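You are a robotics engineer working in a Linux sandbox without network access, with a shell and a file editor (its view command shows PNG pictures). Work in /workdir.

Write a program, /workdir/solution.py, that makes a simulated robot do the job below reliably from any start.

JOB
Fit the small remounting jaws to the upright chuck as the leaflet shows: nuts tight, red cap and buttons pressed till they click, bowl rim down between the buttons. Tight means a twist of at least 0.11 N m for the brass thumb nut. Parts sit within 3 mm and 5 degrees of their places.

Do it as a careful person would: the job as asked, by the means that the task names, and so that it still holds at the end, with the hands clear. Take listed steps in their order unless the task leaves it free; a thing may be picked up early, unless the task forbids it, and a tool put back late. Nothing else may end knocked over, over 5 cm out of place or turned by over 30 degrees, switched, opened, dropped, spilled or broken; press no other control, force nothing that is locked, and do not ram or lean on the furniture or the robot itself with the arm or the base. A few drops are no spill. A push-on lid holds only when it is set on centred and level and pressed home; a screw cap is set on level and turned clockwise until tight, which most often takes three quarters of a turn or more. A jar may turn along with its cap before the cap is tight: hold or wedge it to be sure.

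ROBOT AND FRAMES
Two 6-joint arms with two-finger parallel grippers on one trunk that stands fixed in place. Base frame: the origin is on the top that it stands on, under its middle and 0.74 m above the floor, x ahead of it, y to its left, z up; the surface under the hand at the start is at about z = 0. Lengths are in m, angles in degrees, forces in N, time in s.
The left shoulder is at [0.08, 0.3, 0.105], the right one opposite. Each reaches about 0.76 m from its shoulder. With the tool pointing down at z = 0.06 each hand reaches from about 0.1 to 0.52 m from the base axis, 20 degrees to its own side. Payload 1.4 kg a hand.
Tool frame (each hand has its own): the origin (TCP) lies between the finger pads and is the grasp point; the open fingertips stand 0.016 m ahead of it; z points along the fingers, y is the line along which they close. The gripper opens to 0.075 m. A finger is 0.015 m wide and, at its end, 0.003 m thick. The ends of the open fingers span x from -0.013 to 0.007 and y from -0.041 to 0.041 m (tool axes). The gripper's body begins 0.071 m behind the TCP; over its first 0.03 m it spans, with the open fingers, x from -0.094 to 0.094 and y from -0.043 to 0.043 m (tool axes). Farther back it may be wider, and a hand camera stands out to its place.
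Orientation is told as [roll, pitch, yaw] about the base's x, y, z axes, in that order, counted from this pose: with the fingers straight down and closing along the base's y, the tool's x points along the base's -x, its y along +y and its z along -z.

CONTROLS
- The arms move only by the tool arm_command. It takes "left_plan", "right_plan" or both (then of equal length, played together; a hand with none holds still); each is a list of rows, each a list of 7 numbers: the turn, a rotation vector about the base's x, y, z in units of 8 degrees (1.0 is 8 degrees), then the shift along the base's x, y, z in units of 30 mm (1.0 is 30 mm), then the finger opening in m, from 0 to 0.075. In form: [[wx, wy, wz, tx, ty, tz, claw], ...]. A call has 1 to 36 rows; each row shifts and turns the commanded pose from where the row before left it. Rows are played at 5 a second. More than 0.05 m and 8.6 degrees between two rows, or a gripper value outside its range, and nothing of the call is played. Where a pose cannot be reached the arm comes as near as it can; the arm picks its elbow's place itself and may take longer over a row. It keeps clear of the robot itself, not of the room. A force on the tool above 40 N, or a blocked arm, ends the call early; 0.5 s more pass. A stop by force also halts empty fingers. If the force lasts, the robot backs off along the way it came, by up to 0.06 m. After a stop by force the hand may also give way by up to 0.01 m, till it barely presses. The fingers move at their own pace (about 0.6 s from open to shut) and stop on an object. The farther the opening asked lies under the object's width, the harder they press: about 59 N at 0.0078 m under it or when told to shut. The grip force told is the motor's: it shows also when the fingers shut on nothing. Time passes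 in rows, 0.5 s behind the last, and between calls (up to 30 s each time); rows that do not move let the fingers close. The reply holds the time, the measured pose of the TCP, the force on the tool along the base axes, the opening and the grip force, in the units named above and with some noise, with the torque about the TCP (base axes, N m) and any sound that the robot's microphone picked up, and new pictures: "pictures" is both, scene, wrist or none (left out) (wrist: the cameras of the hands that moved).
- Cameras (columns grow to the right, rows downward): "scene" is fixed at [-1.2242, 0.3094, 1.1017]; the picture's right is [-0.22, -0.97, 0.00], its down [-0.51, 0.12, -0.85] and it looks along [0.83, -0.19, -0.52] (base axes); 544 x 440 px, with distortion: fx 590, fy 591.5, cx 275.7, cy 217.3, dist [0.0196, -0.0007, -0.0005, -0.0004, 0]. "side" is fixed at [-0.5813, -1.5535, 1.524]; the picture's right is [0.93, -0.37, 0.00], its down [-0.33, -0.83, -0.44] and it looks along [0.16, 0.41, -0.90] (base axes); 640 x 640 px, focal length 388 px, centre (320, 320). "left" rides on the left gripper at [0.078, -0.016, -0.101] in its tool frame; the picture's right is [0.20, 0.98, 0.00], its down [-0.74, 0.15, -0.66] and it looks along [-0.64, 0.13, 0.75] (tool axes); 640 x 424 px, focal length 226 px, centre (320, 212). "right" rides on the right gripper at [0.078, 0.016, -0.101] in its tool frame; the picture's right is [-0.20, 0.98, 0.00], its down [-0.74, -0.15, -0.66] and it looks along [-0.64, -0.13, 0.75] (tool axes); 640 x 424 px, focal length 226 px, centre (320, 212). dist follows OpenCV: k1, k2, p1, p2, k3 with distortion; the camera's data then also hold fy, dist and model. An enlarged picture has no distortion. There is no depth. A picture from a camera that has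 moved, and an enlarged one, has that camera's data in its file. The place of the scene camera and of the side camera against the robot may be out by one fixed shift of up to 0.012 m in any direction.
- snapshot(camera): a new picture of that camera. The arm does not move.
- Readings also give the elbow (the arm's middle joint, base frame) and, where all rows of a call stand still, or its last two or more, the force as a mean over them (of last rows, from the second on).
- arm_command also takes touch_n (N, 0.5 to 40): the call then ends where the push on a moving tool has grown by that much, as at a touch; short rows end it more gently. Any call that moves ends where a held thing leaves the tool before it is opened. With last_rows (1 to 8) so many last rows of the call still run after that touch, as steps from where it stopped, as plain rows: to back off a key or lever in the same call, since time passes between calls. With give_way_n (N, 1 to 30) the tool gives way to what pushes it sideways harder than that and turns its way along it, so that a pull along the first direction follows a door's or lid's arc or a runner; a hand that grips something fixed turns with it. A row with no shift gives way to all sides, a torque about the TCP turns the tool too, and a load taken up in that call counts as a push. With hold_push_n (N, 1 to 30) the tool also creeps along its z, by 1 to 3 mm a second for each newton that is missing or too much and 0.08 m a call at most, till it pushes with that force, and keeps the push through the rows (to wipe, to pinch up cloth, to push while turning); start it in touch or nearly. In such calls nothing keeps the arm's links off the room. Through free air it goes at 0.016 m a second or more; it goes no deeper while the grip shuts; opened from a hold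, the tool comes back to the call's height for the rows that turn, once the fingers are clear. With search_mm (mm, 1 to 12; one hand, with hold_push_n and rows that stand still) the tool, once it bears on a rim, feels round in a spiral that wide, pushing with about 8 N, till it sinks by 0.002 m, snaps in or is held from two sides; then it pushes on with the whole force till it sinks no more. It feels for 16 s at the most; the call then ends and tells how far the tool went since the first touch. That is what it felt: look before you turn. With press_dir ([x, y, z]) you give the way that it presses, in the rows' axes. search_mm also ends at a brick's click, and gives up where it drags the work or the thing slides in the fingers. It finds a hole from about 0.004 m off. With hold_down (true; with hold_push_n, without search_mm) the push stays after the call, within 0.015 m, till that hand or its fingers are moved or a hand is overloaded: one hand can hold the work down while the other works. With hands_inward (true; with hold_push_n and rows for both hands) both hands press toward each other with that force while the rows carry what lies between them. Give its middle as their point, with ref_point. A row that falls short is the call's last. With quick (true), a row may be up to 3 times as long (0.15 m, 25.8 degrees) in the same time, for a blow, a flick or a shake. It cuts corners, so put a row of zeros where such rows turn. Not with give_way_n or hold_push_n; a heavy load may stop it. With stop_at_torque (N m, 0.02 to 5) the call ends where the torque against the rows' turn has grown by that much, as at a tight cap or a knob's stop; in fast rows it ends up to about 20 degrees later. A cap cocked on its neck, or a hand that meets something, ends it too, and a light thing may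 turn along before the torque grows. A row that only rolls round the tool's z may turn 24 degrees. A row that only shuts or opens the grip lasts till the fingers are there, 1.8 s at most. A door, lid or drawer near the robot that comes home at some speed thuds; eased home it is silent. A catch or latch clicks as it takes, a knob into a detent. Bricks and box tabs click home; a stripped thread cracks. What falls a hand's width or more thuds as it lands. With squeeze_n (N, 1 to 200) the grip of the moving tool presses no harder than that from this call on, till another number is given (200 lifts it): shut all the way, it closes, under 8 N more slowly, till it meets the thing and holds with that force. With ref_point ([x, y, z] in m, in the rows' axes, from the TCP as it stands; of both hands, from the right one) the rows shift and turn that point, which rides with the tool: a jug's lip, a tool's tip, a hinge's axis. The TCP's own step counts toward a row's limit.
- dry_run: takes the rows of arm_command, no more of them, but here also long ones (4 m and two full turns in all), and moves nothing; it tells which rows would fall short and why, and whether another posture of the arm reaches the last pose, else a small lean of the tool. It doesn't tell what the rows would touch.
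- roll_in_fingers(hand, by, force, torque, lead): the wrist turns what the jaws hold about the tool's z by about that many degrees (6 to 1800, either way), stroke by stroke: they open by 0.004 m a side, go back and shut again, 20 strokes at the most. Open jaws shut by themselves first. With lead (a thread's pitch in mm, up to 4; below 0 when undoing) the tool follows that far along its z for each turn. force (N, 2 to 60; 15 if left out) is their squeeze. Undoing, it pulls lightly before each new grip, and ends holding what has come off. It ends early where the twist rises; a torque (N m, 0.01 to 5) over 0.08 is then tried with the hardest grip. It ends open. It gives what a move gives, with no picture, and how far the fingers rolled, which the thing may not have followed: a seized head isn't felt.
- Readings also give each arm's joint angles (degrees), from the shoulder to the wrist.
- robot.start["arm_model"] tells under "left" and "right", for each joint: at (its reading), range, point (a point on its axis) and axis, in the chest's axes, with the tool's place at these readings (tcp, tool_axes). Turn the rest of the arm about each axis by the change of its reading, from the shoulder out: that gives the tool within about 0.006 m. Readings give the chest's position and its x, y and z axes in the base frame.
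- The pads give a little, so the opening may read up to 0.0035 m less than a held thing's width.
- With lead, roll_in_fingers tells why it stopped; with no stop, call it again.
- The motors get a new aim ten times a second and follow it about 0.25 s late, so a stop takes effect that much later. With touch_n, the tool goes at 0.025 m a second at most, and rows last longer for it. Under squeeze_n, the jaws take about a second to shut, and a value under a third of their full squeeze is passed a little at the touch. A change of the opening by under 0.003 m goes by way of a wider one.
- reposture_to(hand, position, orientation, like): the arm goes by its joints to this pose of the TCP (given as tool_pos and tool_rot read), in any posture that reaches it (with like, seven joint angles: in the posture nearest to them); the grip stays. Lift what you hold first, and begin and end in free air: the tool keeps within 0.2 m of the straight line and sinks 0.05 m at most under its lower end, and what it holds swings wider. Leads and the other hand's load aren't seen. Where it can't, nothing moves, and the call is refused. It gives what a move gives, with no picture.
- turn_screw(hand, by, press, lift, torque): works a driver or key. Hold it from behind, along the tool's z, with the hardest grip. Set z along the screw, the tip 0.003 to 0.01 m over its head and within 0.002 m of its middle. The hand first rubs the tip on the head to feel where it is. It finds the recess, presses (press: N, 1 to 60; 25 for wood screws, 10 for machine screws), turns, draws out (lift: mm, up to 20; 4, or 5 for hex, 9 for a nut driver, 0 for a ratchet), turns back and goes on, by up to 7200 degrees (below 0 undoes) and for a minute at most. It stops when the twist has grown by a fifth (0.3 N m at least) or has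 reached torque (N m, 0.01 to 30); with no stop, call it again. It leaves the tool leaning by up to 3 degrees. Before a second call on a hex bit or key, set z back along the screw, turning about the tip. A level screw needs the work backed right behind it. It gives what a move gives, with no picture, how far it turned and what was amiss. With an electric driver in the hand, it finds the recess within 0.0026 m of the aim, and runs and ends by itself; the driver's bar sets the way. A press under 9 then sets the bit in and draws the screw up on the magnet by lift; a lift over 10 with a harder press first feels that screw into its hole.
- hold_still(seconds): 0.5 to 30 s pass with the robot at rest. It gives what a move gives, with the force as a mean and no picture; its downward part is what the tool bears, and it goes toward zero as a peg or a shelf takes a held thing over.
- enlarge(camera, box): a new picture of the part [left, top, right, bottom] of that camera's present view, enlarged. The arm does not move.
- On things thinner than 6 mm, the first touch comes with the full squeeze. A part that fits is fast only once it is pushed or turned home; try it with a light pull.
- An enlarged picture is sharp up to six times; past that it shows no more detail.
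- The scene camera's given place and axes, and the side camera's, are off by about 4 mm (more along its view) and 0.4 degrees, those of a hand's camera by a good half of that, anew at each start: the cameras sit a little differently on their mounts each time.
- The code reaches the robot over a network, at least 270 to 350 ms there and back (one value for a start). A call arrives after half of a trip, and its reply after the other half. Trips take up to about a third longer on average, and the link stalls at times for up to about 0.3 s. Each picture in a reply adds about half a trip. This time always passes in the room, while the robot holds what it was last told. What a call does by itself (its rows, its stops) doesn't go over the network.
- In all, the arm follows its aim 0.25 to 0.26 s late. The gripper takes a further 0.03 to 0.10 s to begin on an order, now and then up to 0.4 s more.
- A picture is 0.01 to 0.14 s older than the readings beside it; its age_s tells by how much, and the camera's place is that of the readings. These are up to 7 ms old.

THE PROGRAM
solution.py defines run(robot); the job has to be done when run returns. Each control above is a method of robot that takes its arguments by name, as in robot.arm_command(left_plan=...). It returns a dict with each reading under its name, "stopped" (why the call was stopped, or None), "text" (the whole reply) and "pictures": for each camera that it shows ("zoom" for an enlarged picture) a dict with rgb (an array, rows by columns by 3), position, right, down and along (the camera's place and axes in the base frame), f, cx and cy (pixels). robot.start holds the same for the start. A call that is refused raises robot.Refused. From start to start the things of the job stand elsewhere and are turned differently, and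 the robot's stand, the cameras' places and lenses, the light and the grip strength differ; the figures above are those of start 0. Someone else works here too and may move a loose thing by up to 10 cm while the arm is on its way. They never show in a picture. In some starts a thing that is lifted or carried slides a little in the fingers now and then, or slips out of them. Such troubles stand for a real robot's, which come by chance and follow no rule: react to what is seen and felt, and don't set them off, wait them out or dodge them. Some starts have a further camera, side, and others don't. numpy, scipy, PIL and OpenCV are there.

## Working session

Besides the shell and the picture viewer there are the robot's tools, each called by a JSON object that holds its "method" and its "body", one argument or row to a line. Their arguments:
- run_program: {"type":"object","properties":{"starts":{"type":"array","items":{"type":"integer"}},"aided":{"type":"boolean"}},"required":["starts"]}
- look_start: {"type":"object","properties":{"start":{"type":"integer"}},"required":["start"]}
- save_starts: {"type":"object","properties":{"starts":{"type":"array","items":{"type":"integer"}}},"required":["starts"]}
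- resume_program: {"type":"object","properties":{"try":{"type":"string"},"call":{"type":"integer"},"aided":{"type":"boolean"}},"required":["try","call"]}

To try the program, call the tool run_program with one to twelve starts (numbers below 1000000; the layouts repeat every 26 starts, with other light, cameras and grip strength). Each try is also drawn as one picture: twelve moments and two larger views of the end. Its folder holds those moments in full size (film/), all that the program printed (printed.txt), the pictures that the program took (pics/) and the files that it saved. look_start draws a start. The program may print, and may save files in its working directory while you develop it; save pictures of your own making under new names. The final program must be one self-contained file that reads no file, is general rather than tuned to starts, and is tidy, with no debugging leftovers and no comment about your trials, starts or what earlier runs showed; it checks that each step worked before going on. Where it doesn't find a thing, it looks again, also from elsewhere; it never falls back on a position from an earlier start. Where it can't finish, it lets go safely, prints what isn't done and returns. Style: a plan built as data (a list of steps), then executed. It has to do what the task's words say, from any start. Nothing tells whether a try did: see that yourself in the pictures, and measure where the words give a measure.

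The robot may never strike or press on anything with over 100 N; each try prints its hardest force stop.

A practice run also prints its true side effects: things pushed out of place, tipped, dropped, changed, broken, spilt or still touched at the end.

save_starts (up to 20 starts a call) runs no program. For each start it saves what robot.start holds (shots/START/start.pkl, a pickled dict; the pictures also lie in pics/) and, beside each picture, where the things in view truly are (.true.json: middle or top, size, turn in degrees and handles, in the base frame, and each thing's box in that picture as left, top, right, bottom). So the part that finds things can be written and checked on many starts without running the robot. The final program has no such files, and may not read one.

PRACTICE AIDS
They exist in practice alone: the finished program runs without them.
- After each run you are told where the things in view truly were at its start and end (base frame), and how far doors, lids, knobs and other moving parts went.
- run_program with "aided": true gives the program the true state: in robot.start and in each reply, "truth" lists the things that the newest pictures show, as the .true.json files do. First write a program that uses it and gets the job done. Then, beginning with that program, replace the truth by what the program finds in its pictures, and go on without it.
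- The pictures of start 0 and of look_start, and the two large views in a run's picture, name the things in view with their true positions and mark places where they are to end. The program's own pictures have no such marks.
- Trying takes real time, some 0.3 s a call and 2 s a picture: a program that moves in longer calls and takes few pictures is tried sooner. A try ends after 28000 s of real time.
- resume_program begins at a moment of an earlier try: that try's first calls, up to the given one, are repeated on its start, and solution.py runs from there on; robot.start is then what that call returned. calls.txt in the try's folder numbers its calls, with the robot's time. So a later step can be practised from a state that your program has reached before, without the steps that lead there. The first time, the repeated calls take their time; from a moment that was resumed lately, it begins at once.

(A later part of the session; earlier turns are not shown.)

```bash
cd /workdir; cat src/d_hand.py src/e_world.py
```

```text
# ---------------------------------------------------------------- the hands

class Trouble(Exception):
    """Something did not work out."""


ROW_SHIFT, ROW_TURN, MOST_ROWS, WIDE_OPEN = 40 * MM, 8.2 * DEG, 36, 75 * MM
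JOINT_LAG = np.array([0.25, 0.6, 0.5, 0.55, 0.45, 0.4]) * DEG
JOINT_PLAY = np.array([0.35, 0.02, 0.02, 0.2, 0.17, 0.15]) * DEG
JOINT_STIFFNESS = np.array([80, 80, 80, 10, 10, 10])
ROCKING = np.outer([1.2, -1.05, 0.9, -0.8, 0.7, -0.6, 0.5, -0.4, 0.3, -0.2, 0.0], [0.5, 1, -1, 1, 0.9, 0.8]) * DEG

# An arm errs by its joints' zeros, their sag, its foot's place and its tool's place,
# and by some more that holds only near one posture.
PASSING_ERROR = np.r_[JOINT_PLAY / 2, sizes(0.3, 1.0)]
ARM_ERROR = np.r_[np.full(6, 1.8 * DEG), np.full(3, 0.5 * DEG), sizes(0.5, 4), sizes(0.3, 1.2), PASSING_ERROR]


class Errors:
    """A Kalman filter for how far each tool lies from its reading and each thing from its known place."""

    def __init__(self):
        self.owners, self.state, self.spread = [], np.zeros(0), np.zeros((0, 0))

    def add(self, owner, doubt):
        self.owners += [owner] * len(doubt)
        self.state = np.r_[self.state, 0 * doubt]
        self.spread = block_diag(self.spread, np.diag(doubt ** 2))

    def entries(self, owner):
        return np.flatnonzero([o is owner for o in self.owners])

    def remove(self, owner):
        kept = np.flatnonzero([o is not owner for o in self.owners])
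        self.owners = [self.owners[i] for i in kept]
        self.state, self.spread = self.state[kept], self.spread[np.ix_(kept, kept)]

    def loosen(self, entries, doubt):
        self.spread[entries, entries] += doubt ** 2

    def fade(self, entries, keep, doubt):
        self.state[entries] *= keep
        self.spread[entries] *= keep[:, None]
        self.spread[:, entries] *= keep
        self.loosen(entries, np.sqrt(1 - keep ** 2) * doubt)

    def learn(self, effect, prior, found):
        gain = self.spread @ effect.T @ np.linalg.inv(prior)
        self.state += gain @ found.change
        self.spread += gain @ (found.spread - prior) @ gain.T
        self.spread = (self.spread + self.spread.T) / 2


class Hand:
    """One arm. Poses are true poses, unless they are called read or aim."""

    def __init__(self, robot, name, errors):
        self.robot, self.name, self.errors = robot, name, errors
        errors.add(self, ARM_ERROR)
        self.entries = errors.entries(self)
        points = np.array(robot.start["arm_model"][name]["point"])
        self.foot = np.r_[points[0, :2], points[1, 2]] + robot.start["chest position"]
        self.mount = nominal_camera(name)
        self.claw, self.green = WIDE_OPEN, None
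        self.held, self.held_first = None, None
        self.q = np.zeros(6)
        self.take_in(robot.start)
        self.aim = self.read
        self.lead = np.array([-JOINT_LAG, JOINT_LAG])

    def take_in(self, reply):
        self.read = shift(*reply[self.name + "_tool_pos"])
        self.read[:3, :3] = Rotation.from_euler("xyz", reply[self.name + "_tool_rot"], degrees=True).as_matrix()
        self.read = self.read @ DOWN
        self.opening = reply[self.name + "_opening"]
        before, self.q = self.q, joint_angles(self.foot, self.read)
        turns = abs(self.q - before)
        keep = np.exp(-np.r_[turns / JOINT_PLAY / 2 + 0.1, np.full(6, norm(turns) / (60 * DEG))])
        self.errors.fade(self.entries[-len(keep):], keep, PASSING_ERROR)
        self.pictures = [Picture(p) for camera, p in reply.get("pictures", {}).items() if camera == self.name]
        return reply

    def effect(self, T):
        """How each of the arm's errors turns and shifts the tool at this pose."""
        J = jacobian(self.foot, joint_angles(self.foot, T))
        sag = J[:, 1:4] * (-J[5, 1:4] / 0.3 - [1, 0.9, 0])
        return np.c_[J, sag, lever(T[:3, 3] - self.foot), np.kron(np.eye(2), T[:3, :3]), J, np.eye(6)]

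    @property
    def tool(self):
        return moved(self.read, self.effect(self.read) @ self.errors.state[self.entries])

    @property
    def camera(self):
        return self.tool @ self.mount

    def reading_at(self, pose):
        T = pose
        for _ in range(4):
            T = moved(pose, -self.effect(T) @ self.errors.state[self.entries])
        return T

    def angles_at(self, pose):
        return joint_angles(self.foot, self.reading_at(pose))

    def rough_angles(self, poses):
        """As angles_at, for many poses at once, from the main errors alone."""
        state = self.errors.state[self.entries]
        return joint_angles(self.foot + state[12:15], poses @ inv(twist(state[15:21]))) - state[:6]

    def body(self):
        """The gripper and what it holds."""
        tool = self.tool
        return [thing.within(tool) for thing in gripper(self.opening) + [self.held] * bool(self.held)]

    def rows(self, aims):
        steps = [gap(A, B) for A, B in zip([self.aim] + aims, aims)]
        return [[float(v) for v in np.r_[step[:3] / (8 * DEG), step[3:] / (30 * MM), self.claw]] for step in steps]

    def rehearse(self, aims, last):
        """Makes sure that the robot would let the tool go through these aims and on to the last."""
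        aims = aims[::-(len(aims) // (MOST_ROWS - 1) + 1)][::-1] + [last]
        if "would fall short" in self.robot.dry_run(**{self.name + "_plan": self.rows(aims)})["text"]:
            raise Trouble(f"the {self.name} hand can't get there")

    def play(self, aims, pictures="none", **options):
        """Sends the tool through these aims, or as near to them as its joints allow."""
        path, pace = [self.aim], 3.05 if options.get("quick") else 1.03
        for q in np.clip(joint_angles(self.foot, np.array(aims)), JOINT_LOW, JOINT_HIGH):
            path += self.line(path[-1], tool_pose(self.foot, q), ROW_SHIFT * pace, ROW_TURN * pace)
        rows, self.aim = self.rows(path[1:]), path[-1]
        while rows:
            rows, plan = rows[MOST_ROWS:], {self.name + "_plan": rows[:MOST_ROWS]}
            reply = self.take_in(self.robot.arm_command(**plan, pictures="none" if rows else pictures, **options))
            if reply["stopped"] or "out of reach" in reply["text"]:
                self.aim = self.read
                raise Trouble(f"the {self.name} hand stopped: {reply['stopped'] or 'out of reach'}")
        return reply

    @staticmethod
    def line(start, end, step=ROW_SHIFT, angle=ROW_TURN):
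        change = gap(start, end)
        count = int(max(1, np.ceil(norm(change[3:]) / step), np.ceil(norm(change[:3]) / angle)))
        return [moved(start, change * (i + 1) / count) for i in range(count)]

    def swing(self, start, end):
        """Aims from one pose to another along which all joints turn evenly."""
        a, b = (joint_angles(self.foot, T) for T in (start, end))
        for count in itertools.count(1):
            aims = [start] + [tool_pose(self.foot, a + (b - a) * i / count) for i in range(1, count)] + [end]
            steps = np.array([gap(A, B) for A, B in zip(aims, aims[1:])])
            if norm(steps[:, :3], axis=1).max() < ROW_TURN and norm(steps[:, 3:], axis=1).max() < ROW_SHIFT:
                return aims[1:]
            if count > 100:
                raise Trouble(f"the {self.name} hand can't reach that far")

    def settle(self, aims, **options):
        """Ends these aims by rocking every joint less and less, which frees it from its friction."""
        q = joint_angles(self.foot, aims[-1])
        self.play(aims + [tool_pose(self.foot, q + turns) for turns in ROCKING], **options)
        self.lead = q - self.q + [-JOINT_LAG, JOINT_LAG]

    def drive(self, path, **options):
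        """Turns the joints through these angles, leading each by as much as it is known to trail."""
        way = np.sign(path[-1] - self.q) * (abs(path[-1] - self.q) > 0.03 * DEG)
        lead = self.lead.mean(0) + way * (self.lead[1] - self.lead[0]) / 2
        aims = [tool_pose(self.foot, q + lead) for q in path]
        self.play(aims + aims[-1:], **options)
        return way

    def steer(self, path, **options):
        """As drive, through free air: how far each joint then trails is kept for the next move."""
        way = self.drive(path, **options)
        for j in np.flatnonzero(way):
            self.lead[int(way[j] > 0), j] += 0.7 * np.clip(path[-1][j] - self.q[j], -0.4 * DEG, 0.4 * DEG)

    def straight(self, pose, step=12 * MM):
        return [joint_angles(self.foot, T) for T in self.line(self.read, self.reading_at(pose), step)]

    def beyond(self, pose, force):
        """The aim at which the tool, if it is held at this pose, pushes straight down with this force."""
        q = self.angles_at(pose)
        return tool_pose(self.foot, q + self.lead.mean(0) - jacobian(self.foot, q)[5] * force / JOINT_STIFFNESS)

    def press(self, pose, force, **options):
        aims = self.line(self.aim, self.beyond(pose, force), 10 * MM)
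        return self.play(aims + aims[-1:] * 2, **options)

    def follow(self, poses, force, **options):
        aims = [self.beyond(pose, force) for pose in poses]
        return self.play(aims + aims[-1:], **options)

    def relax(self, **options):
        """Stops pushing."""
        self.play(self.line(self.aim, tool_pose(self.foot, self.q + self.lead.mean(0)), 15 * MM), **options)

    def grip(self, claw, **options):
        self.claw = claw
        return self.play([self.aim] * 2, **options)

    def see(self, points=None):
        """Makes sure of a picture, and adds an enlarged one of these points."""
        if not self.pictures:
            self.pictures = [Picture(self.robot.snapshot(camera=self.name)["pictures"][self.name])]
        if points is not None:
            picture = self.pictures[0]
            pixels = np.clip(picture.project(self.camera, points), 0, picture.size)
            low, high = pixels.min(0), pixels.max(0)
            half = picture.size * np.clip(((high - low + 24) / picture.size).max(), 1 / 5, 0.6) / 2
            middle = np.clip((low + high) / 2, half, picture.size - half)
            frame = [int(v) for v in np.r_[middle - half, middle + half]]
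            self.pictures.append(Picture(self.robot.enlarge(camera=self.name, box=frame)["pictures"]["zoom"]))

    def set_camera(self):
        """Finds where the camera sits on the gripper from how the fingers show."""
        self.see(carry(self.tool, box((-40, 10), (-50, 50), (-30, 15))))
        found = fit(self.pictures, self.mount, gripper(self.claw)[:2], [], shift(*self.mount[:3, 3]),
                    np.diag(sizes(0.05, 2.5) ** 2), (7, 5, 4, 2.5, 1.5, 0.8, 0.6))
        if found.quality > 0.5:
            self.mount = moved(self.mount, -found.change)
        return found.quality > 0.5

    def check_hold(self):
        """Finds how the held part sits in the fingers: as it was taken, or else as it has slid since."""
        if self.opening < HANDLING[self.held.shape].width - 5 * MM:
            return False
        self.see()
        part, fingers = Thing(self.held.shape, self.held_first), gripper(self.opening)
        pivot, firm = shift(z=8 * MM) @ turn(0, 90 * DEG), sizes([0.3, 0.3, 1.5], [0.7, 0.7, 0.5])
        found = fit(self.pictures, self.mount, [part], fingers, pivot, np.diag(firm ** 2), FINE_REACHES)
        slid = found.quality < 0.6 or norm(found.change / firm) > 3
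        if slid:
            start = scan(self.pictures[-1], self.mount, [part], fingers, pivot, 6 * MM, 1.5 * MM,
                         np.arange(-20, 21, 4) * DEG)
            second = fit(self.pictures, self.mount, [part], fingers, pivot,
                         np.diag(sizes([1, 1, 10], [4, 4, 0.7]) ** 2), FINE_REACHES, start)
            slid = second.quality > found.quality + 0.03
            found = second if slid else found
        if found.quality > 0.4:
            self.held.pose = pivot @ twist(found.change) @ inv(pivot) @ part.pose
            self.held_first = self.held.pose if slid else self.held_first
        return True
# ---------------------------------------------------------------- what stands where

STOCK = {BOARD: 1, QUARTER: 4, BOWL: 1, CHUCK: 1, CAP: 1, NUT: 4, BUTTON: 8}
SMALL = (CAP, NUT, BUTTON)
TURNS = {BOARD: np.arange(0, 180, 10) * DEG, QUARTER: np.arange(0, 360, 12) * DEG}
SIGHT = sizes(0.12, 0.12)
REACH = 0.68


class World:
    def __init__(self, robot):
        self.errors = Errors()
        self.hands = [Hand(robot, name, self.errors) for name in HANDS]
        self.things = []
        self.fitted = []
        self.holes = []
        self.last_seen = {}
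        self.failures = []
        self.table = Grid(10 * MM)
        low, high = (extreme([hand.read[:2, 3] for hand in self.hands], axis=0) for extreme in (np.min, np.max))
        x, y, _ = np.moveaxis(self.table.points(), -1, 0)
        self.table.values[(x < high[0] + 0.03) & (y > low[1] - 0.08) & (y < high[1] + 0.08)] = 1

    def all_of(self, shape):
        return [thing for thing in self.things if thing.shape is shape]

    @property
    def chuck(self):
        return self.all_of(CHUCK)[0]

    def missing(self, shape):
        known = self.things + self.fitted + [hand.held for hand in self.hands if hand.held]
        return STOCK[shape] - sum(thing.shape is shape for thing in known)

    @staticmethod
    def on(board, thing):
        local = carry(inv(board.pose), thing.centre)
        return thing is not board and local[2] > BOARD_TOP and all(abs(local[:2]) < board.shape.points.max(0)[:2])

    def with_parts(self, thing):
        """The thing, and for the chuck all that is fitted to it."""
        return [thing] + [part.within(thing.pose) for part in self.fitted if thing.shape is CHUCK]

    def everything(self, but=None):
        return [piece for thing in self.things if thing is not but for piece in self.with_parts(thing)]

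    def around(self, hand, thing):
        """All that may hide the thing from this hand's camera."""
        eye = hand.camera[:3, 3]
        between = np.linspace(eye, thing.centre, 8)
        size = np.ptp(thing.shape.points[:, 1]) / 2 + 0.04 * (thing.shape is CHUCK) + 0.02
        return hand.body() + [other for other in self.everything(but=thing)
                              if apart(between, other.centre).min() < size + np.ptp(other.shape.points[:, 1]) / 2]

    def relief(self, but=None, plus=()):
        bases = [Thing(CHUCK_BASE, shift(*chuck.pose[:2, 3])) for chuck in self.all_of(CHUCK)]
        return Grid(2 * MM).pile(self.everything(but) + bases + list(plus))

    def unknown(self):
        """How deep each cell lies in the area where no table has been seen, and where a wall may stand."""
        free = (self.table.values > 0) | (Grid(self.table.cell).pile(self.everything()).values > 0)
        free |= ndimage.binary_closing(free, iterations=4)
        depth = Grid(self.table.cell)
        depth.values = ndimage.distance_transform_edt(~free) * depth.cell
        return depth

    def add(self, thing, doubt):
        self.things.append(thing)
        self.errors.add(thing, doubt)

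    def remove(self, thing):
        self.last_seen[thing.shape] = thing.centre
        self.things.remove(thing)
        self.errors.remove(thing)

    def look(self, hand, thing, stray=0.0, least=0.5, fewest=20):
        """Fits the thing in the hand's picture, which corrects the places of both. It may have strayed that far."""
        hand.see()
        errors, camera, pivot = self.errors, hand.camera, shift(*thing.centre)
        pieces, others, entries = self.with_parts(thing), self.around(hand, thing), errors.entries(thing)
        turns = thing.shape in TURNS or thing.shape is CHUCK or lean(thing.pose) > 20 * DEG
        errors.loosen(entries, np.array([0, 0, stray / 0.1 * turns, stray, stray, 0]))
        effect = np.zeros((6, len(errors.state)))
        effect[:, hand.entries] = -lever(thing.centre - hand.tool[:3, 3]) @ hand.effect(hand.read)
        effect[:, entries] = np.eye(6)

        def expected():
            return effect @ errors.spread @ effect.T + np.diag(SIGHT ** 2)

        prior, found = expected(), NO_FIT
        doubt = np.sqrt(np.diag(prior))
        if doubt[3:5].max() < 1.5 * MM:
            found = fit(hand.pictures, camera, pieces, others, pivot, prior, FINE_REACHES)
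        if found.quality < least + 0.1:
            count = min(int(doubt[2] / DEG), 18) * turns
            start = scan(hand.pictures[0], camera, pieces, others, pivot,
                         np.clip(3 * doubt[3:5].max(), 10 * MM, 24 * MM), 2 * MM, np.arange(-count, count + 1) * 2.5 * DEG)
            surprise = np.maximum(norm(start[3:]) / 2 - doubt[3:5].max(), 0) * np.array([0, 0, 0, 1, 1, 1])
            wide = prior + np.diag(surprise ** 2)
            second = fit(hand.pictures, camera, pieces, others, pivot, wide, (5, 4) + FINE_REACHES, start)
            if second.quality > max(found.quality + 0.05, least):
                errors.loosen(hand.entries[-6:], surprise)
                prior, found = expected(), second
        if found.quality < least or found.count < fewest:
            return False
        errors.learn(effect, prior, found)
        for known in self.things:
            entries, pivot = errors.entries(known), shift(*known.centre)
            known.pose = pivot @ twist(errors.state[entries]) @ inv(pivot) @ known.pose
            errors.state[entries] = 0
        return True

    def measure(self, hand, part, doubt):
        """Fits one part of those on the chuck by itself, after a look at the whole chuck."""
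        frame = self.chuck.pose
        thing = part.within(frame)
        others = hand.body() + [other.within(frame) for other in self.fitted if other is not part]
        pivot = thing.pose @ shift(*part.shape.middle)
        found = fit(hand.pictures, hand.camera, [thing], others, pivot, np.diag(doubt ** 2), FINE_REACHES)
        if found.quality > 0.5 and found.count >= 15:
            part.pose = inv(frame) @ pivot @ twist(found.change) @ inv(pivot) @ thing.pose
        return found.quality > 0.5 and found.count >= 15

    def in_view(self, hand, thing):
        camera = hand.camera
        ahead = thing.centre - camera[:3, 3]
        return (0.03 < ahead @ camera[:3, 2] and norm(ahead) < 0.42
                and hand.pictures[0].inside(hand.pictures[0].project(camera, thing.centre), 10))

    def take_bearings(self, hand):
        """Fits the large things that show in the hand's picture."""
        hand.see()
        for thing in [t for t in self.things if t.shape not in SMALL and self.in_view(hand, t)]:
            self.look(hand, thing, least=0.6)

    def find(self, hand, shape):
        """Seeks in the hand's picture the things of this shape that are missing."""
        picture = hand.pictures[0]
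        alike = likeness(picture.tints() - hand.green, shape.tint)
        floor = Grid(3 * MM if shape in SMALL else 6 * MM)
        floor.pile(self.all_of(BOARD) if shape in SMALL else [])
        places = (floor.points() + floor.values[..., None] * [0, 0, 1]).reshape(-1, 3)
        places = places[(apart(places, hand.camera[:3, 3]) < 0.35)
                        & np.any([apart(places, h.foot) < REACH for h in self.hands], axis=0)]
        if shape in (BUTTON, CAP):
            places = places[places[:, 2] > 0]
        rest = shift(-shape.middle[0], 0, CHUCK_TOP * (shape is CHUCK))
        similar = [thing for thing in self.everything() if norm(thing.shape.tint - shape.tint) < 0.3]
        blind = picture.cover(hand.camera, hand.body() + similar)
        seen_from, misses = hand.camera, 0
        for pose in blots(picture, seen_from, alike, blind, Thing(shape, rest), places, TURNS.get(shape, np.zeros(1))):
            correction = hand.camera @ inv(seen_from)
            x, y, _ = carry(correction, pose[:3, 3])
            thing = Thing(shape, level(x, y, pose[2, 3], heading(correction @ pose)) @ rest)
            if any(apart(other.centre, thing.centre) < 0.6 * np.ptp(shape.points[:, 0]) for other in self.all_of(shape)):
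                continue
            yaw = 30 if shape is CHUCK else 6 if shape in TURNS else 0.01
            self.add(thing, sizes([0.15, 0.15, yaw], [4, 4, 0.3] if shape in SMALL else [8, 8, 0.3]))
            whole = len(thing.edges(hand.camera[:3, 3]).points)
            if not self.look(hand, thing, least=0.55, fewest=whole * (0.65 if shape is BOARD else 0.45)):
                self.errors.remove(self.things.pop())
                misses += 1
            if misses == 4 or self.missing(shape) == 0:
                break

    def take_stock(self, hand):
        """Learns what it can from the hand's picture: missing things, and where there is bare table."""
        hand.see()
        picture = hand.pictures[0]
        if hand.green is None:
            hand.green = table_tint(picture)
        if hand.green is None:
            return
        self.take_bearings(hand)
        for shape in STOCK:
            if self.missing(shape) > 0 and (shape not in SMALL or self.all_of(BOARD)):
                self.find(hand, shape)
        camera, points = hand.camera, self.table.points()
        pixels = picture.project(camera, points)
        shown = picture.inside(pixels) & (norm(points - camera[:3, 3], axis=-1) < 0.5)
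        shown &= (points - camera[:3, 3]) @ camera[:3, 2] > 0.03
        tints = picture.sample(pixels, picture.tints()) - hand.green
        self.table.values[shown & (norm(tints[..., :2], axis=-1) < 0.09)] = 1
```

```bash
cd /workdir; cat src/f_routes.py
```

```text
# ---------------------------------------------------------------- which hand takes what, and how

def grips(low, tilts=(-15, -5, 5, 12, 20, 27, 34, 41)):
    """Tool poses round a part's axis, leaning by these angles, with the fingertips at this height in mm."""
    on_axis = np.array([-2, 0, 5])
    poses = [turn(1, -tilt * DEG) @ DOWN @ shift(*(-on_axis * MM)) for tilt in tilts]
    return np.array([raised(T, low * MM - carry(T, np.array(FINGER_TIP) * MM)[:, 2].min()) for T in poses])


# width: between the pads; entry: how high over its seat a part first touches;
# lead: the point that has to meet its mate; push: the presses in N that seat it.
Handling = namedtuple("Handling", "width grips spins entry lead push clicks")
ALL_ROUND = np.array([turn(2, a * DEG) for a in range(0, 360, 15)])
ACROSS_QUARTER = np.vstack([turn(2, a * DEG) @ shift(63 * MM) @ turn(2, side * DEG) @ grips(2)
                            for a in (0, -22, 22) for side in (90, -90)])
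HANDLING = {
    CAP: Handling(13 * MM, grips(7), ALL_ROUND, 8 * MM, (0, 0, -8 * MM), (8, 13, 19, 26), True),
    QUARTER: Handling(59 * MM, ACROSS_QUARTER, np.eye(4)[None], STUD_HEIGHT, (STUD_RADIUS, 0, 0), (), False),
    NUT: Handling(21 * MM, grips(5), ALL_ROUND, STUD_HEIGHT - PLY, (0, 0, 0), (), False),
    BUTTON: Handling(17 * MM, grips(4), ALL_ROUND, 10 * MM, (0, 0, -10 * MM), (8, 13, 19, 26), True),
    BOWL: Handling(43 * MM, grips(56), ALL_ROUND, 16 * MM, (0, 0, 0), (), False),
}
GRIP_ROOM, RELEASE_ROOM, MAST_ROOM, FOOT_ROOM = 16 * MM, 9 * MM, 70 * MM, 100 * MM
FIRST_TURN, STROKE_STEP = ALL_ROUND[:-7:-1], 7.5 * DEG
NEVER = 200.0


class Place:
    """Where a part is to go: a pose on a thing, or on a part that is fitted to it."""

    def __init__(self, pose, thing=None, part=None):
        self.within, self.thing, self.part = pose, thing, part

    @property
    def pose(self):
        frames = [owner.pose for owner in (self.thing, self.part) if owner]
        return np.linalg.multi_dot([np.eye(4)] + frames + [self.within])


Route = namedtuple("Route", "hand thing grip place")


class Planner:
    """Weighs tool poses by reach, by room for the gripper and by how well the camera sees."""

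    def __init__(self, world):
        self.world, self.relief, self.unknown = world, world.relief(), world.unknown()
        self.posts = [(np.zeros(3), MAST_ROOM)] + [(hand.foot, FOOT_ROOM) for hand in world.hands]

    def costs(self, hand, poses, opening, rise, push=0):
        q = hand.rough_angles(poses)
        room = np.minimum(joint_room(q), joint_room(hand.rough_angles(raised(poses, rise)))) / DEG
        cost, within = np.full(room.shape, NEVER), room > 1
        poses, q, room = poses[within], q[within], room[within]
        points = carry(poses, hand_points(opening))
        sunk = np.maximum(self.relief.at(points) - points[..., 2], 0).max(-1, initial=0) / MM
        elbow = SHOULDER_OUT + UPPER_ARM * np.sin(q[:, 1]) - 0.05
        elbow = hand.foot + ring(elbow, 0, q[:, 0])
        astray = np.maximum(self.unknown.at(points).max(-1, initial=0), self.unknown.at(elbow)) / MM
        crowded = np.max([room - apart(points, post) for post, room in self.posts], axis=(0, 2), initial=0) / MM
        failed = sum(np.exp(-(((q - angles) / (12 * DEG)) ** 2).sum(1))
                     for who, angles in self.world.failures if who is hand)
        tilt = np.arctan2(-poses[:, 2, 0], -poses[:, 2, 2]) / DEG
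        overhang = -0.24 * np.sin(q[:, 1:4].sum(1)) - 0.044 * np.cos(q[:, 5])
        short = np.maximum(q[:, 3] + push * overhang / JOINT_STIFFNESS[3] - JOINT_HIGH[3], 0) / DEG
        cost[within] = (np.maximum(7 - room, 0) + 25 * sunk + 0.3 * astray + ((tilt - 8) / 14) ** 2
                        + (q[:, 5] / (80 * DEG)) ** 2 + short + (crowded / 14) ** 2 + 15 * failed)
        return np.minimum(cost, NEVER)

    def taking(self, hand, thing):
        """The cost of each spin and grip for taking the thing."""
        how = HANDLING[thing.shape]
        return self.costs(hand, thing.pose @ how.spins[:, None] @ how.grips, min(how.width + GRIP_ROOM, WIDE_OPEN), 12 * MM)

    def putting(self, hand, shape, place, held=None):
        """The cost of each spin and grip for putting a part in its place."""
        how = HANDLING[shape]
        poses = place.pose @ how.spins[:, None] @ (how.grips if held is None else inv(held.pose)[None])
        costs = self.costs(hand, poses, how.width + RELEASE_ROOM, how.entry + 7 * MM, 12 * how.clicks)
        return np.max([np.roll(costs, k, axis=0) for k in range(len(FIRST_TURN) * (shape is NUT) + 1)], axis=0)

    def table(self, shape, things, places):
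        """The cost for each thing, place, hand and grip."""
        hands = self.world.hands
        takes = np.array([[self.taking(hand, thing).min(0) for hand in hands] for thing in things])
        puts = np.array([[self.putting(hand, shape, place).min(0) for hand in hands] for place in places])
        return np.minimum(takes[:, None] + puts + (shape is QUARTER) * abs(HANDLING[shape].grips[:, 1, 3]) / 0.02, NEVER)

    def route_of(self, thing, place, costs):
        index, grip = np.unravel_index(costs.argmin(), costs.shape)
        hand, how = self.world.hands[index], HANDLING[thing.shape]
        return Route(hand, thing, how.spins[self.taking(hand, thing)[:, grip].argmin()] @ how.grips[grip], place)

    def outlook(self, thing, seat, things, seats):
        """What the other parts would cost once this one is in this seat."""
        things, seats = [t for t in things if t is not thing], [s for s in seats if s is not seat]
        if not things or not seats:
            return 0.0
        later = Planner(self.world)
        later.relief = self.world.relief(but=thing, plus=[Thing(thing.shape, seat.pose)])
        best = later.table(thing.shape, things, seats).min((2, 3))
        return best[linear_sum_assignment(best)].sum()

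    def route(self, shape, seats):
        """The move to a seat that leaves the other parts easiest, or else a move to a stopover."""
        things = self.world.all_of(shape)
        costs = self.table(shape, things, seats)
        best = costs.min((2, 3))
        pairs = np.ndindex(best.shape) if shape is QUARTER else zip(*linear_sum_assignment(best))
        totals = {(i, j): best[i, j] + self.outlook(things[i], seats[j], things, seats)
                  + 30 * apart(things[i].centre, self.world.chuck.centre) for i, j in pairs if best[i, j] < NEVER}
        if totals:
            i, j = min(totals, key=totals.get)
            return self.route_of(things[i], seats[j], costs[i, j])
        stops = self.stopovers(shape)
        if stops:
            onward = self.table(shape, [Thing(shape, stop.pose) for stop in stops], seats).min((1, 2, 3))
            costs = self.table(shape, things, stops) + onward[:, None, None]
            i, j = np.unravel_index(costs.argmin(), costs.shape)[:2]
            if costs.min() < NEVER:
                return self.route_of(things[i], stops[j], costs[i, j])
        raise Trouble(f"no hand can bring a {shape.name} to its place")

    def place_for(self, hand, seats):
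        """The best seat for what the hand holds, or else the best stopover."""
        shape = hand.held.shape
        for places in (seats, self.stopovers(shape)):
            costs = [self.putting(hand, shape, place, hand.held).min() for place in places]
            if min(costs, default=NEVER) < NEVER:
                return places[np.argmin(costs)]
        raise Trouble(f"there is no place for a {shape.name} as it is held")

    def stopovers(self, shape):
        """Places where a part can be put down to be taken anew: the holes in the board, or bare table."""
        world = self.world
        if HANDLING[shape].clicks:
            return [hole for kind, hole in world.holes if kind is shape and hole.thing in world.things
                    and all(apart(thing.centre, hole.pose[:3, 3]) > 10 * MM for thing in world.all_of(shape))]
        taken = Grid(self.unknown.cell)
        points = taken.points()
        bare = (self.relief.at(points) == 0) & (self.unknown.values == 0)
        bare &= np.all([apart(points, hand.foot) > 0.1 for hand in world.hands], axis=0) & (points[..., 0] > 0.08)
        room = ndimage.distance_transform_edt(bare) * taken.cell
        spots = points[::4, ::4][room[::4, ::4] > np.ptp(shape.points[:, 1]) / 2 + 15 * MM]
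        spots = spots[np.argsort(np.max([apart(spots, hand.foot) for hand in world.hands], axis=0))[:8]]
        return [Place(level(*spot, yaw) @ shift(-shape.middle[0])) for spot in spots
                for yaw in (np.arange(0, 360, 45) * DEG if shape is QUARTER else [0])]

    def stroke(self, pose):
        """The hand, the grip and the run of spins that turn a nut at this pose farthest clockwise."""
        spins = np.array([turn(2, -a) for a in np.arange(0, 4 * np.pi, STROKE_STEP)])
        how, options = HANDLING[NUT], []
        for hand in self.world.hands:
            costs = self.costs(hand, pose @ spins[:, None] @ how.grips, how.width + GRIP_ROOM, 4 * MM)
            for grip, column in zip(how.grips, costs.T):
                runs, count = ndimage.label(column < 20)
                for run in (runs == i + 1 for i in range(count)):
                    options.append((1 / (1 + column[run].mean() / 6) * run.sum(), hand, spins[run] @ grip))
        if not options:
            raise Trouble("no hand can turn a nut")
        return max(options, key=lambda option: option[0])[1:]

    def view(self, point, side):
        """A hand and a pose from which its camera sees the point, from the given side if it can."""
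        looks = np.array([turn(1, -tilt * DEG) @ DOWN @ shift(-35 * MM, 0, -0.14) for tilt in (0, 15, 30, 45)])
        poses = shift(*point) @ ALL_ROUND[:, None] @ looks
        costs = np.array([self.costs(hand, poses, WIDE_OPEN, 0) + 4 * abs(hand.rough_angles(poses)[..., 5] - side)
                          for hand in self.world.hands])
        index, spin, look = np.unravel_index(costs.argmin(), costs.shape)
        return (self.world.hands[index], poses[spin, look]) if costs.min() < NEVER else (None, None)
```

```bash
cd /workdir; cat src/g_skills.py src/h_plan.py
```

```text
# ---------------------------------------------------------------- what the hands do

SURVEY = {"left": [[-25, 12, -17, -16, 0, 9], [3, -9, -5, -15, -5, 91], [-14, -14, 5, -11, -4, 110],
                   [-46, -14, 6, -12, -3, 42]],
          "right": [[-6, -7, -3, -9, 3, -61], [37, -22, 3, -11, 7, -87], [43, -17, 16, -8, 0, 8],
                    [-13, -19, 17, -8, 1, -23]]}
PARKED = np.array([0, -10, -45, -50, 0, 0]) * DEG
PECKS = np.array([[0, 0], [0, 0], [1, 0], [-1, 0], [0, 1], [0, -1], [2, 0], [-2, 0]]) * 0.9 * MM
THREAD_START, PITCH = 6 * MM, 1 * MM
NUT_SQUEEZE, NUT_OPEN, TIGHT = 35, 40 * MM, 0.2


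class Fitter:
    def __init__(self, robot):
        self.world = World(robot)
        self.goal = None

    # -- getting about

    def lifted(self, hand, pose, floor):
        """The pose raised till hand and load are above the floor, leaning outward as far as the arm then needs."""
        points = hand_points(hand.claw)
        if hand.held:
            points = np.vstack([points, carry(hand.held.pose, hand.held.shape.points)])
        outward = np.cross(unit((pose[:3, 3] - hand.foot) * [1, 1, 0]), [0, 0, 1])
        options = [moved(pose, np.r_[outward * pitch * DEG, 0, 0, 0]) for pitch in range(0, 48, 3)]
        options = np.array([raised(T, max(floor - carry(T, points)[:, 2].min(), 0)) for T in options])
        return options[np.minimum(joint_room(hand.rough_angles(options)), DEG).argmax()]

    def way(self, hand, pose):
        """Aims that lead up, over everything on the table and down to the pose."""
        floor = max(self.world.relief().values.max(), CHUCK_TOP + STUD_HEIGHT) + 22 * MM
        start, end = (self.lifted(hand, T, floor) for T in (hand.tool, pose))
        middle = tool_pose(hand.foot, hand.rough_angles(np.array([start, end])).mean(0))
        middle[:3, 3] = (start[:3, 3] + end[:3, 3]) / 2
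        if apart(middle[:3, 3], hand.foot) < 0.2:
            middle[:2, 3] = hand.foot[:2] + 0.2 * unit(middle[:2, 3] - hand.foot[:2])
        start, middle, end, pose = map(hand.reading_at, (start, self.lifted(hand, middle, floor), end, pose))
        return (hand.line(hand.aim, start, 25 * MM) + [start] + hand.swing(start, middle) + hand.swing(middle, end)
                + [end] + hand.line(end, pose, 25 * MM))

    def park(self, hand):
        if abs(hand.q - PARKED).max() > 10 * DEG:
            hand.play(self.way(hand, tool_pose(hand.foot, PARKED)))

    def clear_for(self, hand):
        for other in self.world.hands:
            if other is not hand:
                self.park(other)

    def visit(self, hand, pose):
        """Goes to the pose and takes stock from there."""
        self.clear_for(hand)
        aims = self.way(hand, pose)
        hand.play(aims + aims[-1:] * 2, pictures="wrist")
        self.world.take_stock(hand)

    def hover(self, hand, pose, height):
        """Comes to rest over the pose, if the way down to it is open too, and takes a picture."""
        self.goal = hand, hand.angles_at(pose)
        self.clear_for(hand)
        aims = self.way(hand, self.lifted(hand, raised(pose, height), 0))
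        inward = unit((hand.foot - pose[:3, 3]) * [1, 1, 0]) * 4 * MM
        hand.rehearse(aims, hand.reading_at(shift(*inward) @ pose))
        hand.settle(aims, pictures="wrist")

    def rise(self, hand, height, **options):
        hand.steer(hand.straight(self.lifted(hand, raised(hand.tool, height), 0)), **options)

    # -- finding things

    def survey(self):
        world = self.world
        for hand in world.hands:
            hand.set_camera()
            world.take_stock(hand)
        for hand in world.hands:
            for angles in SURVEY[hand.name]:
                self.visit(hand, tool_pose(hand.foot, np.array(angles) * DEG))
        for shape in STOCK:
            self.search(shape)

    def search(self, shape):
        """Looks round till no part of this shape is missing: where one was last known, then all over."""
        world = self.world
        spots = [world.last_seen[shape]] if shape in world.last_seen else []
        spots += [board.centre for board in world.all_of(BOARD) if shape in SMALL]
        wishes = [(spot, side * DEG) for spot in spots for side in (0, 80, -80)]
        wishes += [(np.array([x, y, 0]), 0) for x in (0.2, 0.45) for y in (-0.45, -0.25, 0, 0.25)]
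        for spot, side in wishes:
            if world.missing(shape) <= 0:
                return
            hand, pose = Planner(world).view(spot, side)
            if hand and not hand.held:
                hand.claw = WIDE_OPEN
                self.visit(hand, pose)
        if world.missing(shape) > 0:
            raise Trouble(f"a {shape.name} is nowhere to be seen")

    def sight(self, hand, thing, stray):
        """Fits a loose thing and what stands round it. What is not where it was is forgotten."""
        world = self.world
        hand.see(carry(thing.pose, thing.shape.points))
        boards = [board for board in world.all_of(BOARD) if world.on(board, thing)]
        lost = [board for board in boards if not world.look(hand, board, stray / 2)]
        if not world.look(hand, thing, stray):
            for gone in {thing, *lost, *(t for board in lost for t in world.things if world.on(board, t))}:
                world.remove(gone)
            world.take_stock(hand)
            raise Trouble(f"a {thing.shape.name} is not where it was")
        near = [t for t in world.things if t.shape in SMALL and t is not thing and world.in_view(hand, t)]
        for other in sorted(near, key=lambda t: apart(t.centre, thing.centre))[:4 * bool(boards)]:
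            world.look(hand, other, 0.1 * MM, least=0.65)

    # -- taking and putting

    def pick(self, hand, thing, grip):
        world, how = self.world, HANDLING[thing.shape]
        planned = thing.pose
        hand.claw = min(how.width + GRIP_ROOM, WIDE_OPEN)
        self.hover(hand, thing.pose @ grip, 30 * MM)
        self.sight(hand, thing, 2 * MM)
        if norm(gap(planned @ grip, thing.pose @ grip) / sizes(8, 20)) > 1:
            raise Trouble(f"a {thing.shape.name} has been moved")
        for _ in range(3):
            hand.steer(hand.straight(thing.pose @ grip))
            if norm(gap(hand.tool, thing.pose @ grip) / sizes(3, [2, 2, 1])) < 1:
                break
        hand.grip(0, squeeze_n=200, pictures="wrist")
        if abs(hand.opening - how.width) > 4 * MM:
            raise Trouble(f"the fingers missed a {thing.shape.name}")
        self.sight(hand, thing, 1 * MM)
        hand.held_first = inv(hand.tool) @ thing.pose
        hand.held = Thing(thing.shape, hand.held_first)
        world.holes += [(thing.shape, Place(inv(board.pose) @ thing.pose, board))
                        for board in world.all_of(BOARD) if how.clicks and world.on(board, thing)]
        world.remove(thing)
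        self.rise(hand, 18 * MM)

    def take_aim(self, hand, place):
        """Fits the held part and what it is to go on, in one picture."""
        world, shape = self.world, hand.held.shape
        near = shape.middle + box((-22, 22), (-22, 22), (-10, 10))
        hand.see(np.vstack([carry(hand.tool @ hand.held.pose, shape.points), carry(shift(*place.pose[:3, 3]), near)]))
        if not hand.check_hold():
            raise Trouble(f"a {shape.name} has left the fingers")
        if place.thing and not world.look(hand, place.thing, least=0.4):
            raise Trouble(f"the {place.thing.shape.name} doesn't show as it should")
        if place.part:
            world.measure(hand, place.part, sizes([0.1, 0.1, 0.2], [0.2, 0.2, 0.1]))

    def line_up(self, hand, place, spin, offset):
        """Turns the wrist till the shoulder alone would bring the part onto its mate. Gives the shoulder's turn."""
        how = HANDLING[hand.held.shape]
        for tries_left in range(4, -1, -1):
            self.take_aim(hand, place)
            seat, part = place.pose @ spin, hand.tool @ hand.held.pose
            lead, mouth = carry(part, how.lead), carry(raised(seat, how.entry), how.lead)
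            J = lever(lead - hand.tool[:3, 3]) @ jacobian(hand.foot, hand.q)
            shoulder = (mouth[2] - lead[2]) / J[5, 1]
            aside = carry(turn(2, hand.q[0]), [*offset, 0])
            miss = np.r_[gap(seat, part)[2], (lead + J[3:, 1] * shoulder - mouth - aside)[:2]]
            used = slice(0 if len(how.spins) == 1 else 1, 3)
            if not tries_left or norm((miss / [0.7 * DEG, 0.45 * MM, 0.45 * MM])[used]) < 1:
                return np.eye(6)[1] * (shoulder - 3 * MM / J[5, 1])
            turns = np.linalg.solve(J[2:5][used, 3:6 - used.start], miss[used])
            hand.steer([hand.q - np.r_[0, 0, 0, turns, 0][:6]], pictures="wrist")

    def put(self, hand, place):
        """Brings the held part into its place and lets go. Tells whether it was heard to click."""
        shape, how = hand.held.shape, HANDLING[hand.held.shape]
        spin = how.spins[Planner(self.world).putting(hand, shape, place, hand.held).argmin()]
        fitting = place.thing is self.world.chuck
        rest = THREAD_START * (shape is NUT and fitting)

        def over(height, turned=np.eye(4)):
            return raised(place.pose @ spin @ turned, height) @ inv(hand.held.pose)

        def height():
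            return carry(inv(place.pose @ spin) @ hand.tool @ hand.held.pose, how.lead)[2] - how.lead[2] - rest

        self.hover(hand, over(0), how.entry + 18 * MM)
        self.take_aim(hand, place)
        for offset in PECKS:
            hand.steer(hand.straight(over(how.entry + 5 * MM)), pictures="wrist")
            dip = self.line_up(hand, place, spin, offset)
            hand.drive([hand.q + dip * share for share in (0.4, 0.7, 1)])
            heard = hand.press(over(rest), 3)["text"]
            if height() < (how.entry - 3 * MM if how.clicks else 3.5 * MM):
                break
            hand.relax()
        else:
            raise Trouble(f"a {shape.name} doesn't go into its place")
        for force in how.push * fitting:
            if not clicked(heard):
                heard = hand.press(over(0), force)["text"]
        if rest:
            hand.follow([over(rest, turned) for turned in FIRST_TURN], 3)
            hand.press(over(rest, FIRST_TURN[-1]), -4)
            if height() > 3 * MM:
                raise Trouble("a nut didn't take the thread")
        hand.relax()
        hand.grip(min(how.width + RELEASE_ROOM, WIDE_OPEN))
        hand.held = None
        self.rise(hand, 30 * MM, pictures="wrist")
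        return clicked(heard)

    def tighten(self, nut, seat):
        """Turns the nut down stroke by stroke, till it holds against a twist."""
        world, height = self.world, THREAD_START
        hand, stroke = Planner(world).stroke(seat.pose)

        def holds(angle):
            reply = hand.follow([raised(seat.pose @ turn(2, -angle * DEG) @ stroke[0], height)] * 2, 0)
            return reply[hand.name + "_moment"][2] > TIGHT

        hand.claw = NUT_OPEN
        self.hover(hand, seat.pose @ stroke[0], 25 * MM)
        hand.see(carry(seat.pose, NUT.points))
        world.look(hand, world.chuck, least=0.4)
        hand.steer(hand.straight(raised(seat.pose @ stroke[0], height)))
        sweep = np.unique(np.r_[np.arange(0, len(stroke), 3), len(stroke) - 1])
        advance = PITCH * (len(stroke) - 1) * STROKE_STEP / (2 * np.pi)
        for _ in range(int(1.5 * THREAD_START / advance) + 2):
            hand.grip(0, squeeze_n=NUT_SQUEEZE)
            if abs(hand.opening - HANDLING[NUT].width) > 3 * MM:
                raise Trouble("the fingers missed a nut")
            if height < 2.5 * PITCH and holds(5) and holds(8):
                break
            height = max(height - advance, 0)
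            poses = raised(seat.pose @ stroke[sweep], height)
            hand.follow(poses[1:], 1, quick=True)
            hand.grip(NUT_OPEN)
            hand.follow(poses[-2::-1], 0, quick=True)
        else:
            raise Trouble("a nut doesn't get tight")
        hand.relax()
        hand.grip(NUT_OPEN)
        nut.pose = seat.within
        self.rise(hand, 30 * MM, pictures="wrist")
        for quarter in world.fitted:
            if quarter.shape is QUARTER and apart(quarter.centre, nut.centre) < 25 * MM:
                quarter.pose = turn(2, heading(quarter.pose))
        world.look(hand, world.chuck, least=0.4)

    # -- the steps of the job

    def fit_parts(self, shape, seats):
        world, troubles = self.world, 0
        seats = list(seats)
        while seats:
            try:
                hand = next((hand for hand in world.hands if hand.held), None)
                if hand:
                    place = Planner(world).place_for(hand, seats)
                else:
                    self.search(shape)
                    hand, thing, grip, place = Planner(world).route(shape, seats)
                    self.pick(hand, thing, grip)
                self.put(hand, place)
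                if place in seats:
                    part = Thing(shape, raised(inv(world.chuck.pose) @ place.pose, THREAD_START * (shape is NUT)))
                    hand.see(carry(place.pose, shape.points))
                    world.fitted.append(part)
                    world.look(hand, world.chuck, least=0.4)
                    world.measure(hand, part, sizes(3, 1))
                    seats.remove(place)
                    troubles = 0
                    if shape is NUT:
                        self.tighten(part, place)
                else:
                    world.add(Thing(shape, place.pose), sizes([0.2, 0.2, 1], [1.5, 1.5, 0.3]))
            except Trouble as trouble:
                troubles += 1
                print("Trying again:", trouble)
                if troubles > 8:
                    raise
                self.recover()

    def recover(self):
        self.world.failures += [self.goal] * bool(self.goal)
        self.goal = None
        for hand in self.world.hands:
            if hand.held and hand.opening < HANDLING[hand.held.shape].width - 5 * MM:
                self.world.last_seen[hand.held.shape] = hand.tool[:3, 3] * [1, 1, 0]
                hand.held = None
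            if not hand.held and hand.claw == 0:
                hand.grip(min(hand.opening + RELEASE_ROOM, WIDE_OPEN))


def clicked(text):
    return any(sound in line for line in text.splitlines() if "heard" in line for sound in ("snap", "click"))
# ---------------------------------------------------------------- the job

STUDS = [turn(2, a * DEG) for a in (0, 90, 180, 270)]


def on_chuck(poses):
    return lambda world: [Place(pose, world.chuck) for pose in poses]


def on_quarters(poses):
    return lambda world: [Place(pose, world.chuck, part) for part in world.fitted if part.shape is QUARTER
                          for pose in poses]


Step = namedtuple("Step", "words shape seats")
PLAN = [
    Step("press the red cap into the bore", CAP, on_chuck([shift(z=-BORE_DEPTH)])),
    Step("set the four quarters on their studs and pins", QUARTER, on_chuck(STUDS)),
    Step("screw the four thumb nuts tight", NUT, on_chuck([stud @ shift(STUD_RADIUS, 0, PLY) for stud in STUDS])),
    Step("press the eight buttons into the outermost holes", BUTTON,
         on_quarters([turn(2, side * BUTTON_ANGLE) @ shift(BUTTON_RADIUS, 0, PLY) for side in (1, -1)])),
    Step("set the bowl rim down between the buttons", BOWL, on_chuck([shift(z=PLY)])),
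]


def run(robot):
    fitter = Fitter(robot)
    to_do = list(PLAN)
    try:
        fitter.survey()
        while to_do:
            fitter.fit_parts(to_do[0].shape, to_do[0].seats(fitter.world))
            to_do.pop(0)
    except (Trouble, robot.Refused) as trouble:
        print(f"Gave up: {trouble}. Not done:", "; ".join(step.words for step in to_do))
    for hand in fitter.world.hands:
        fitter.park(hand)
```

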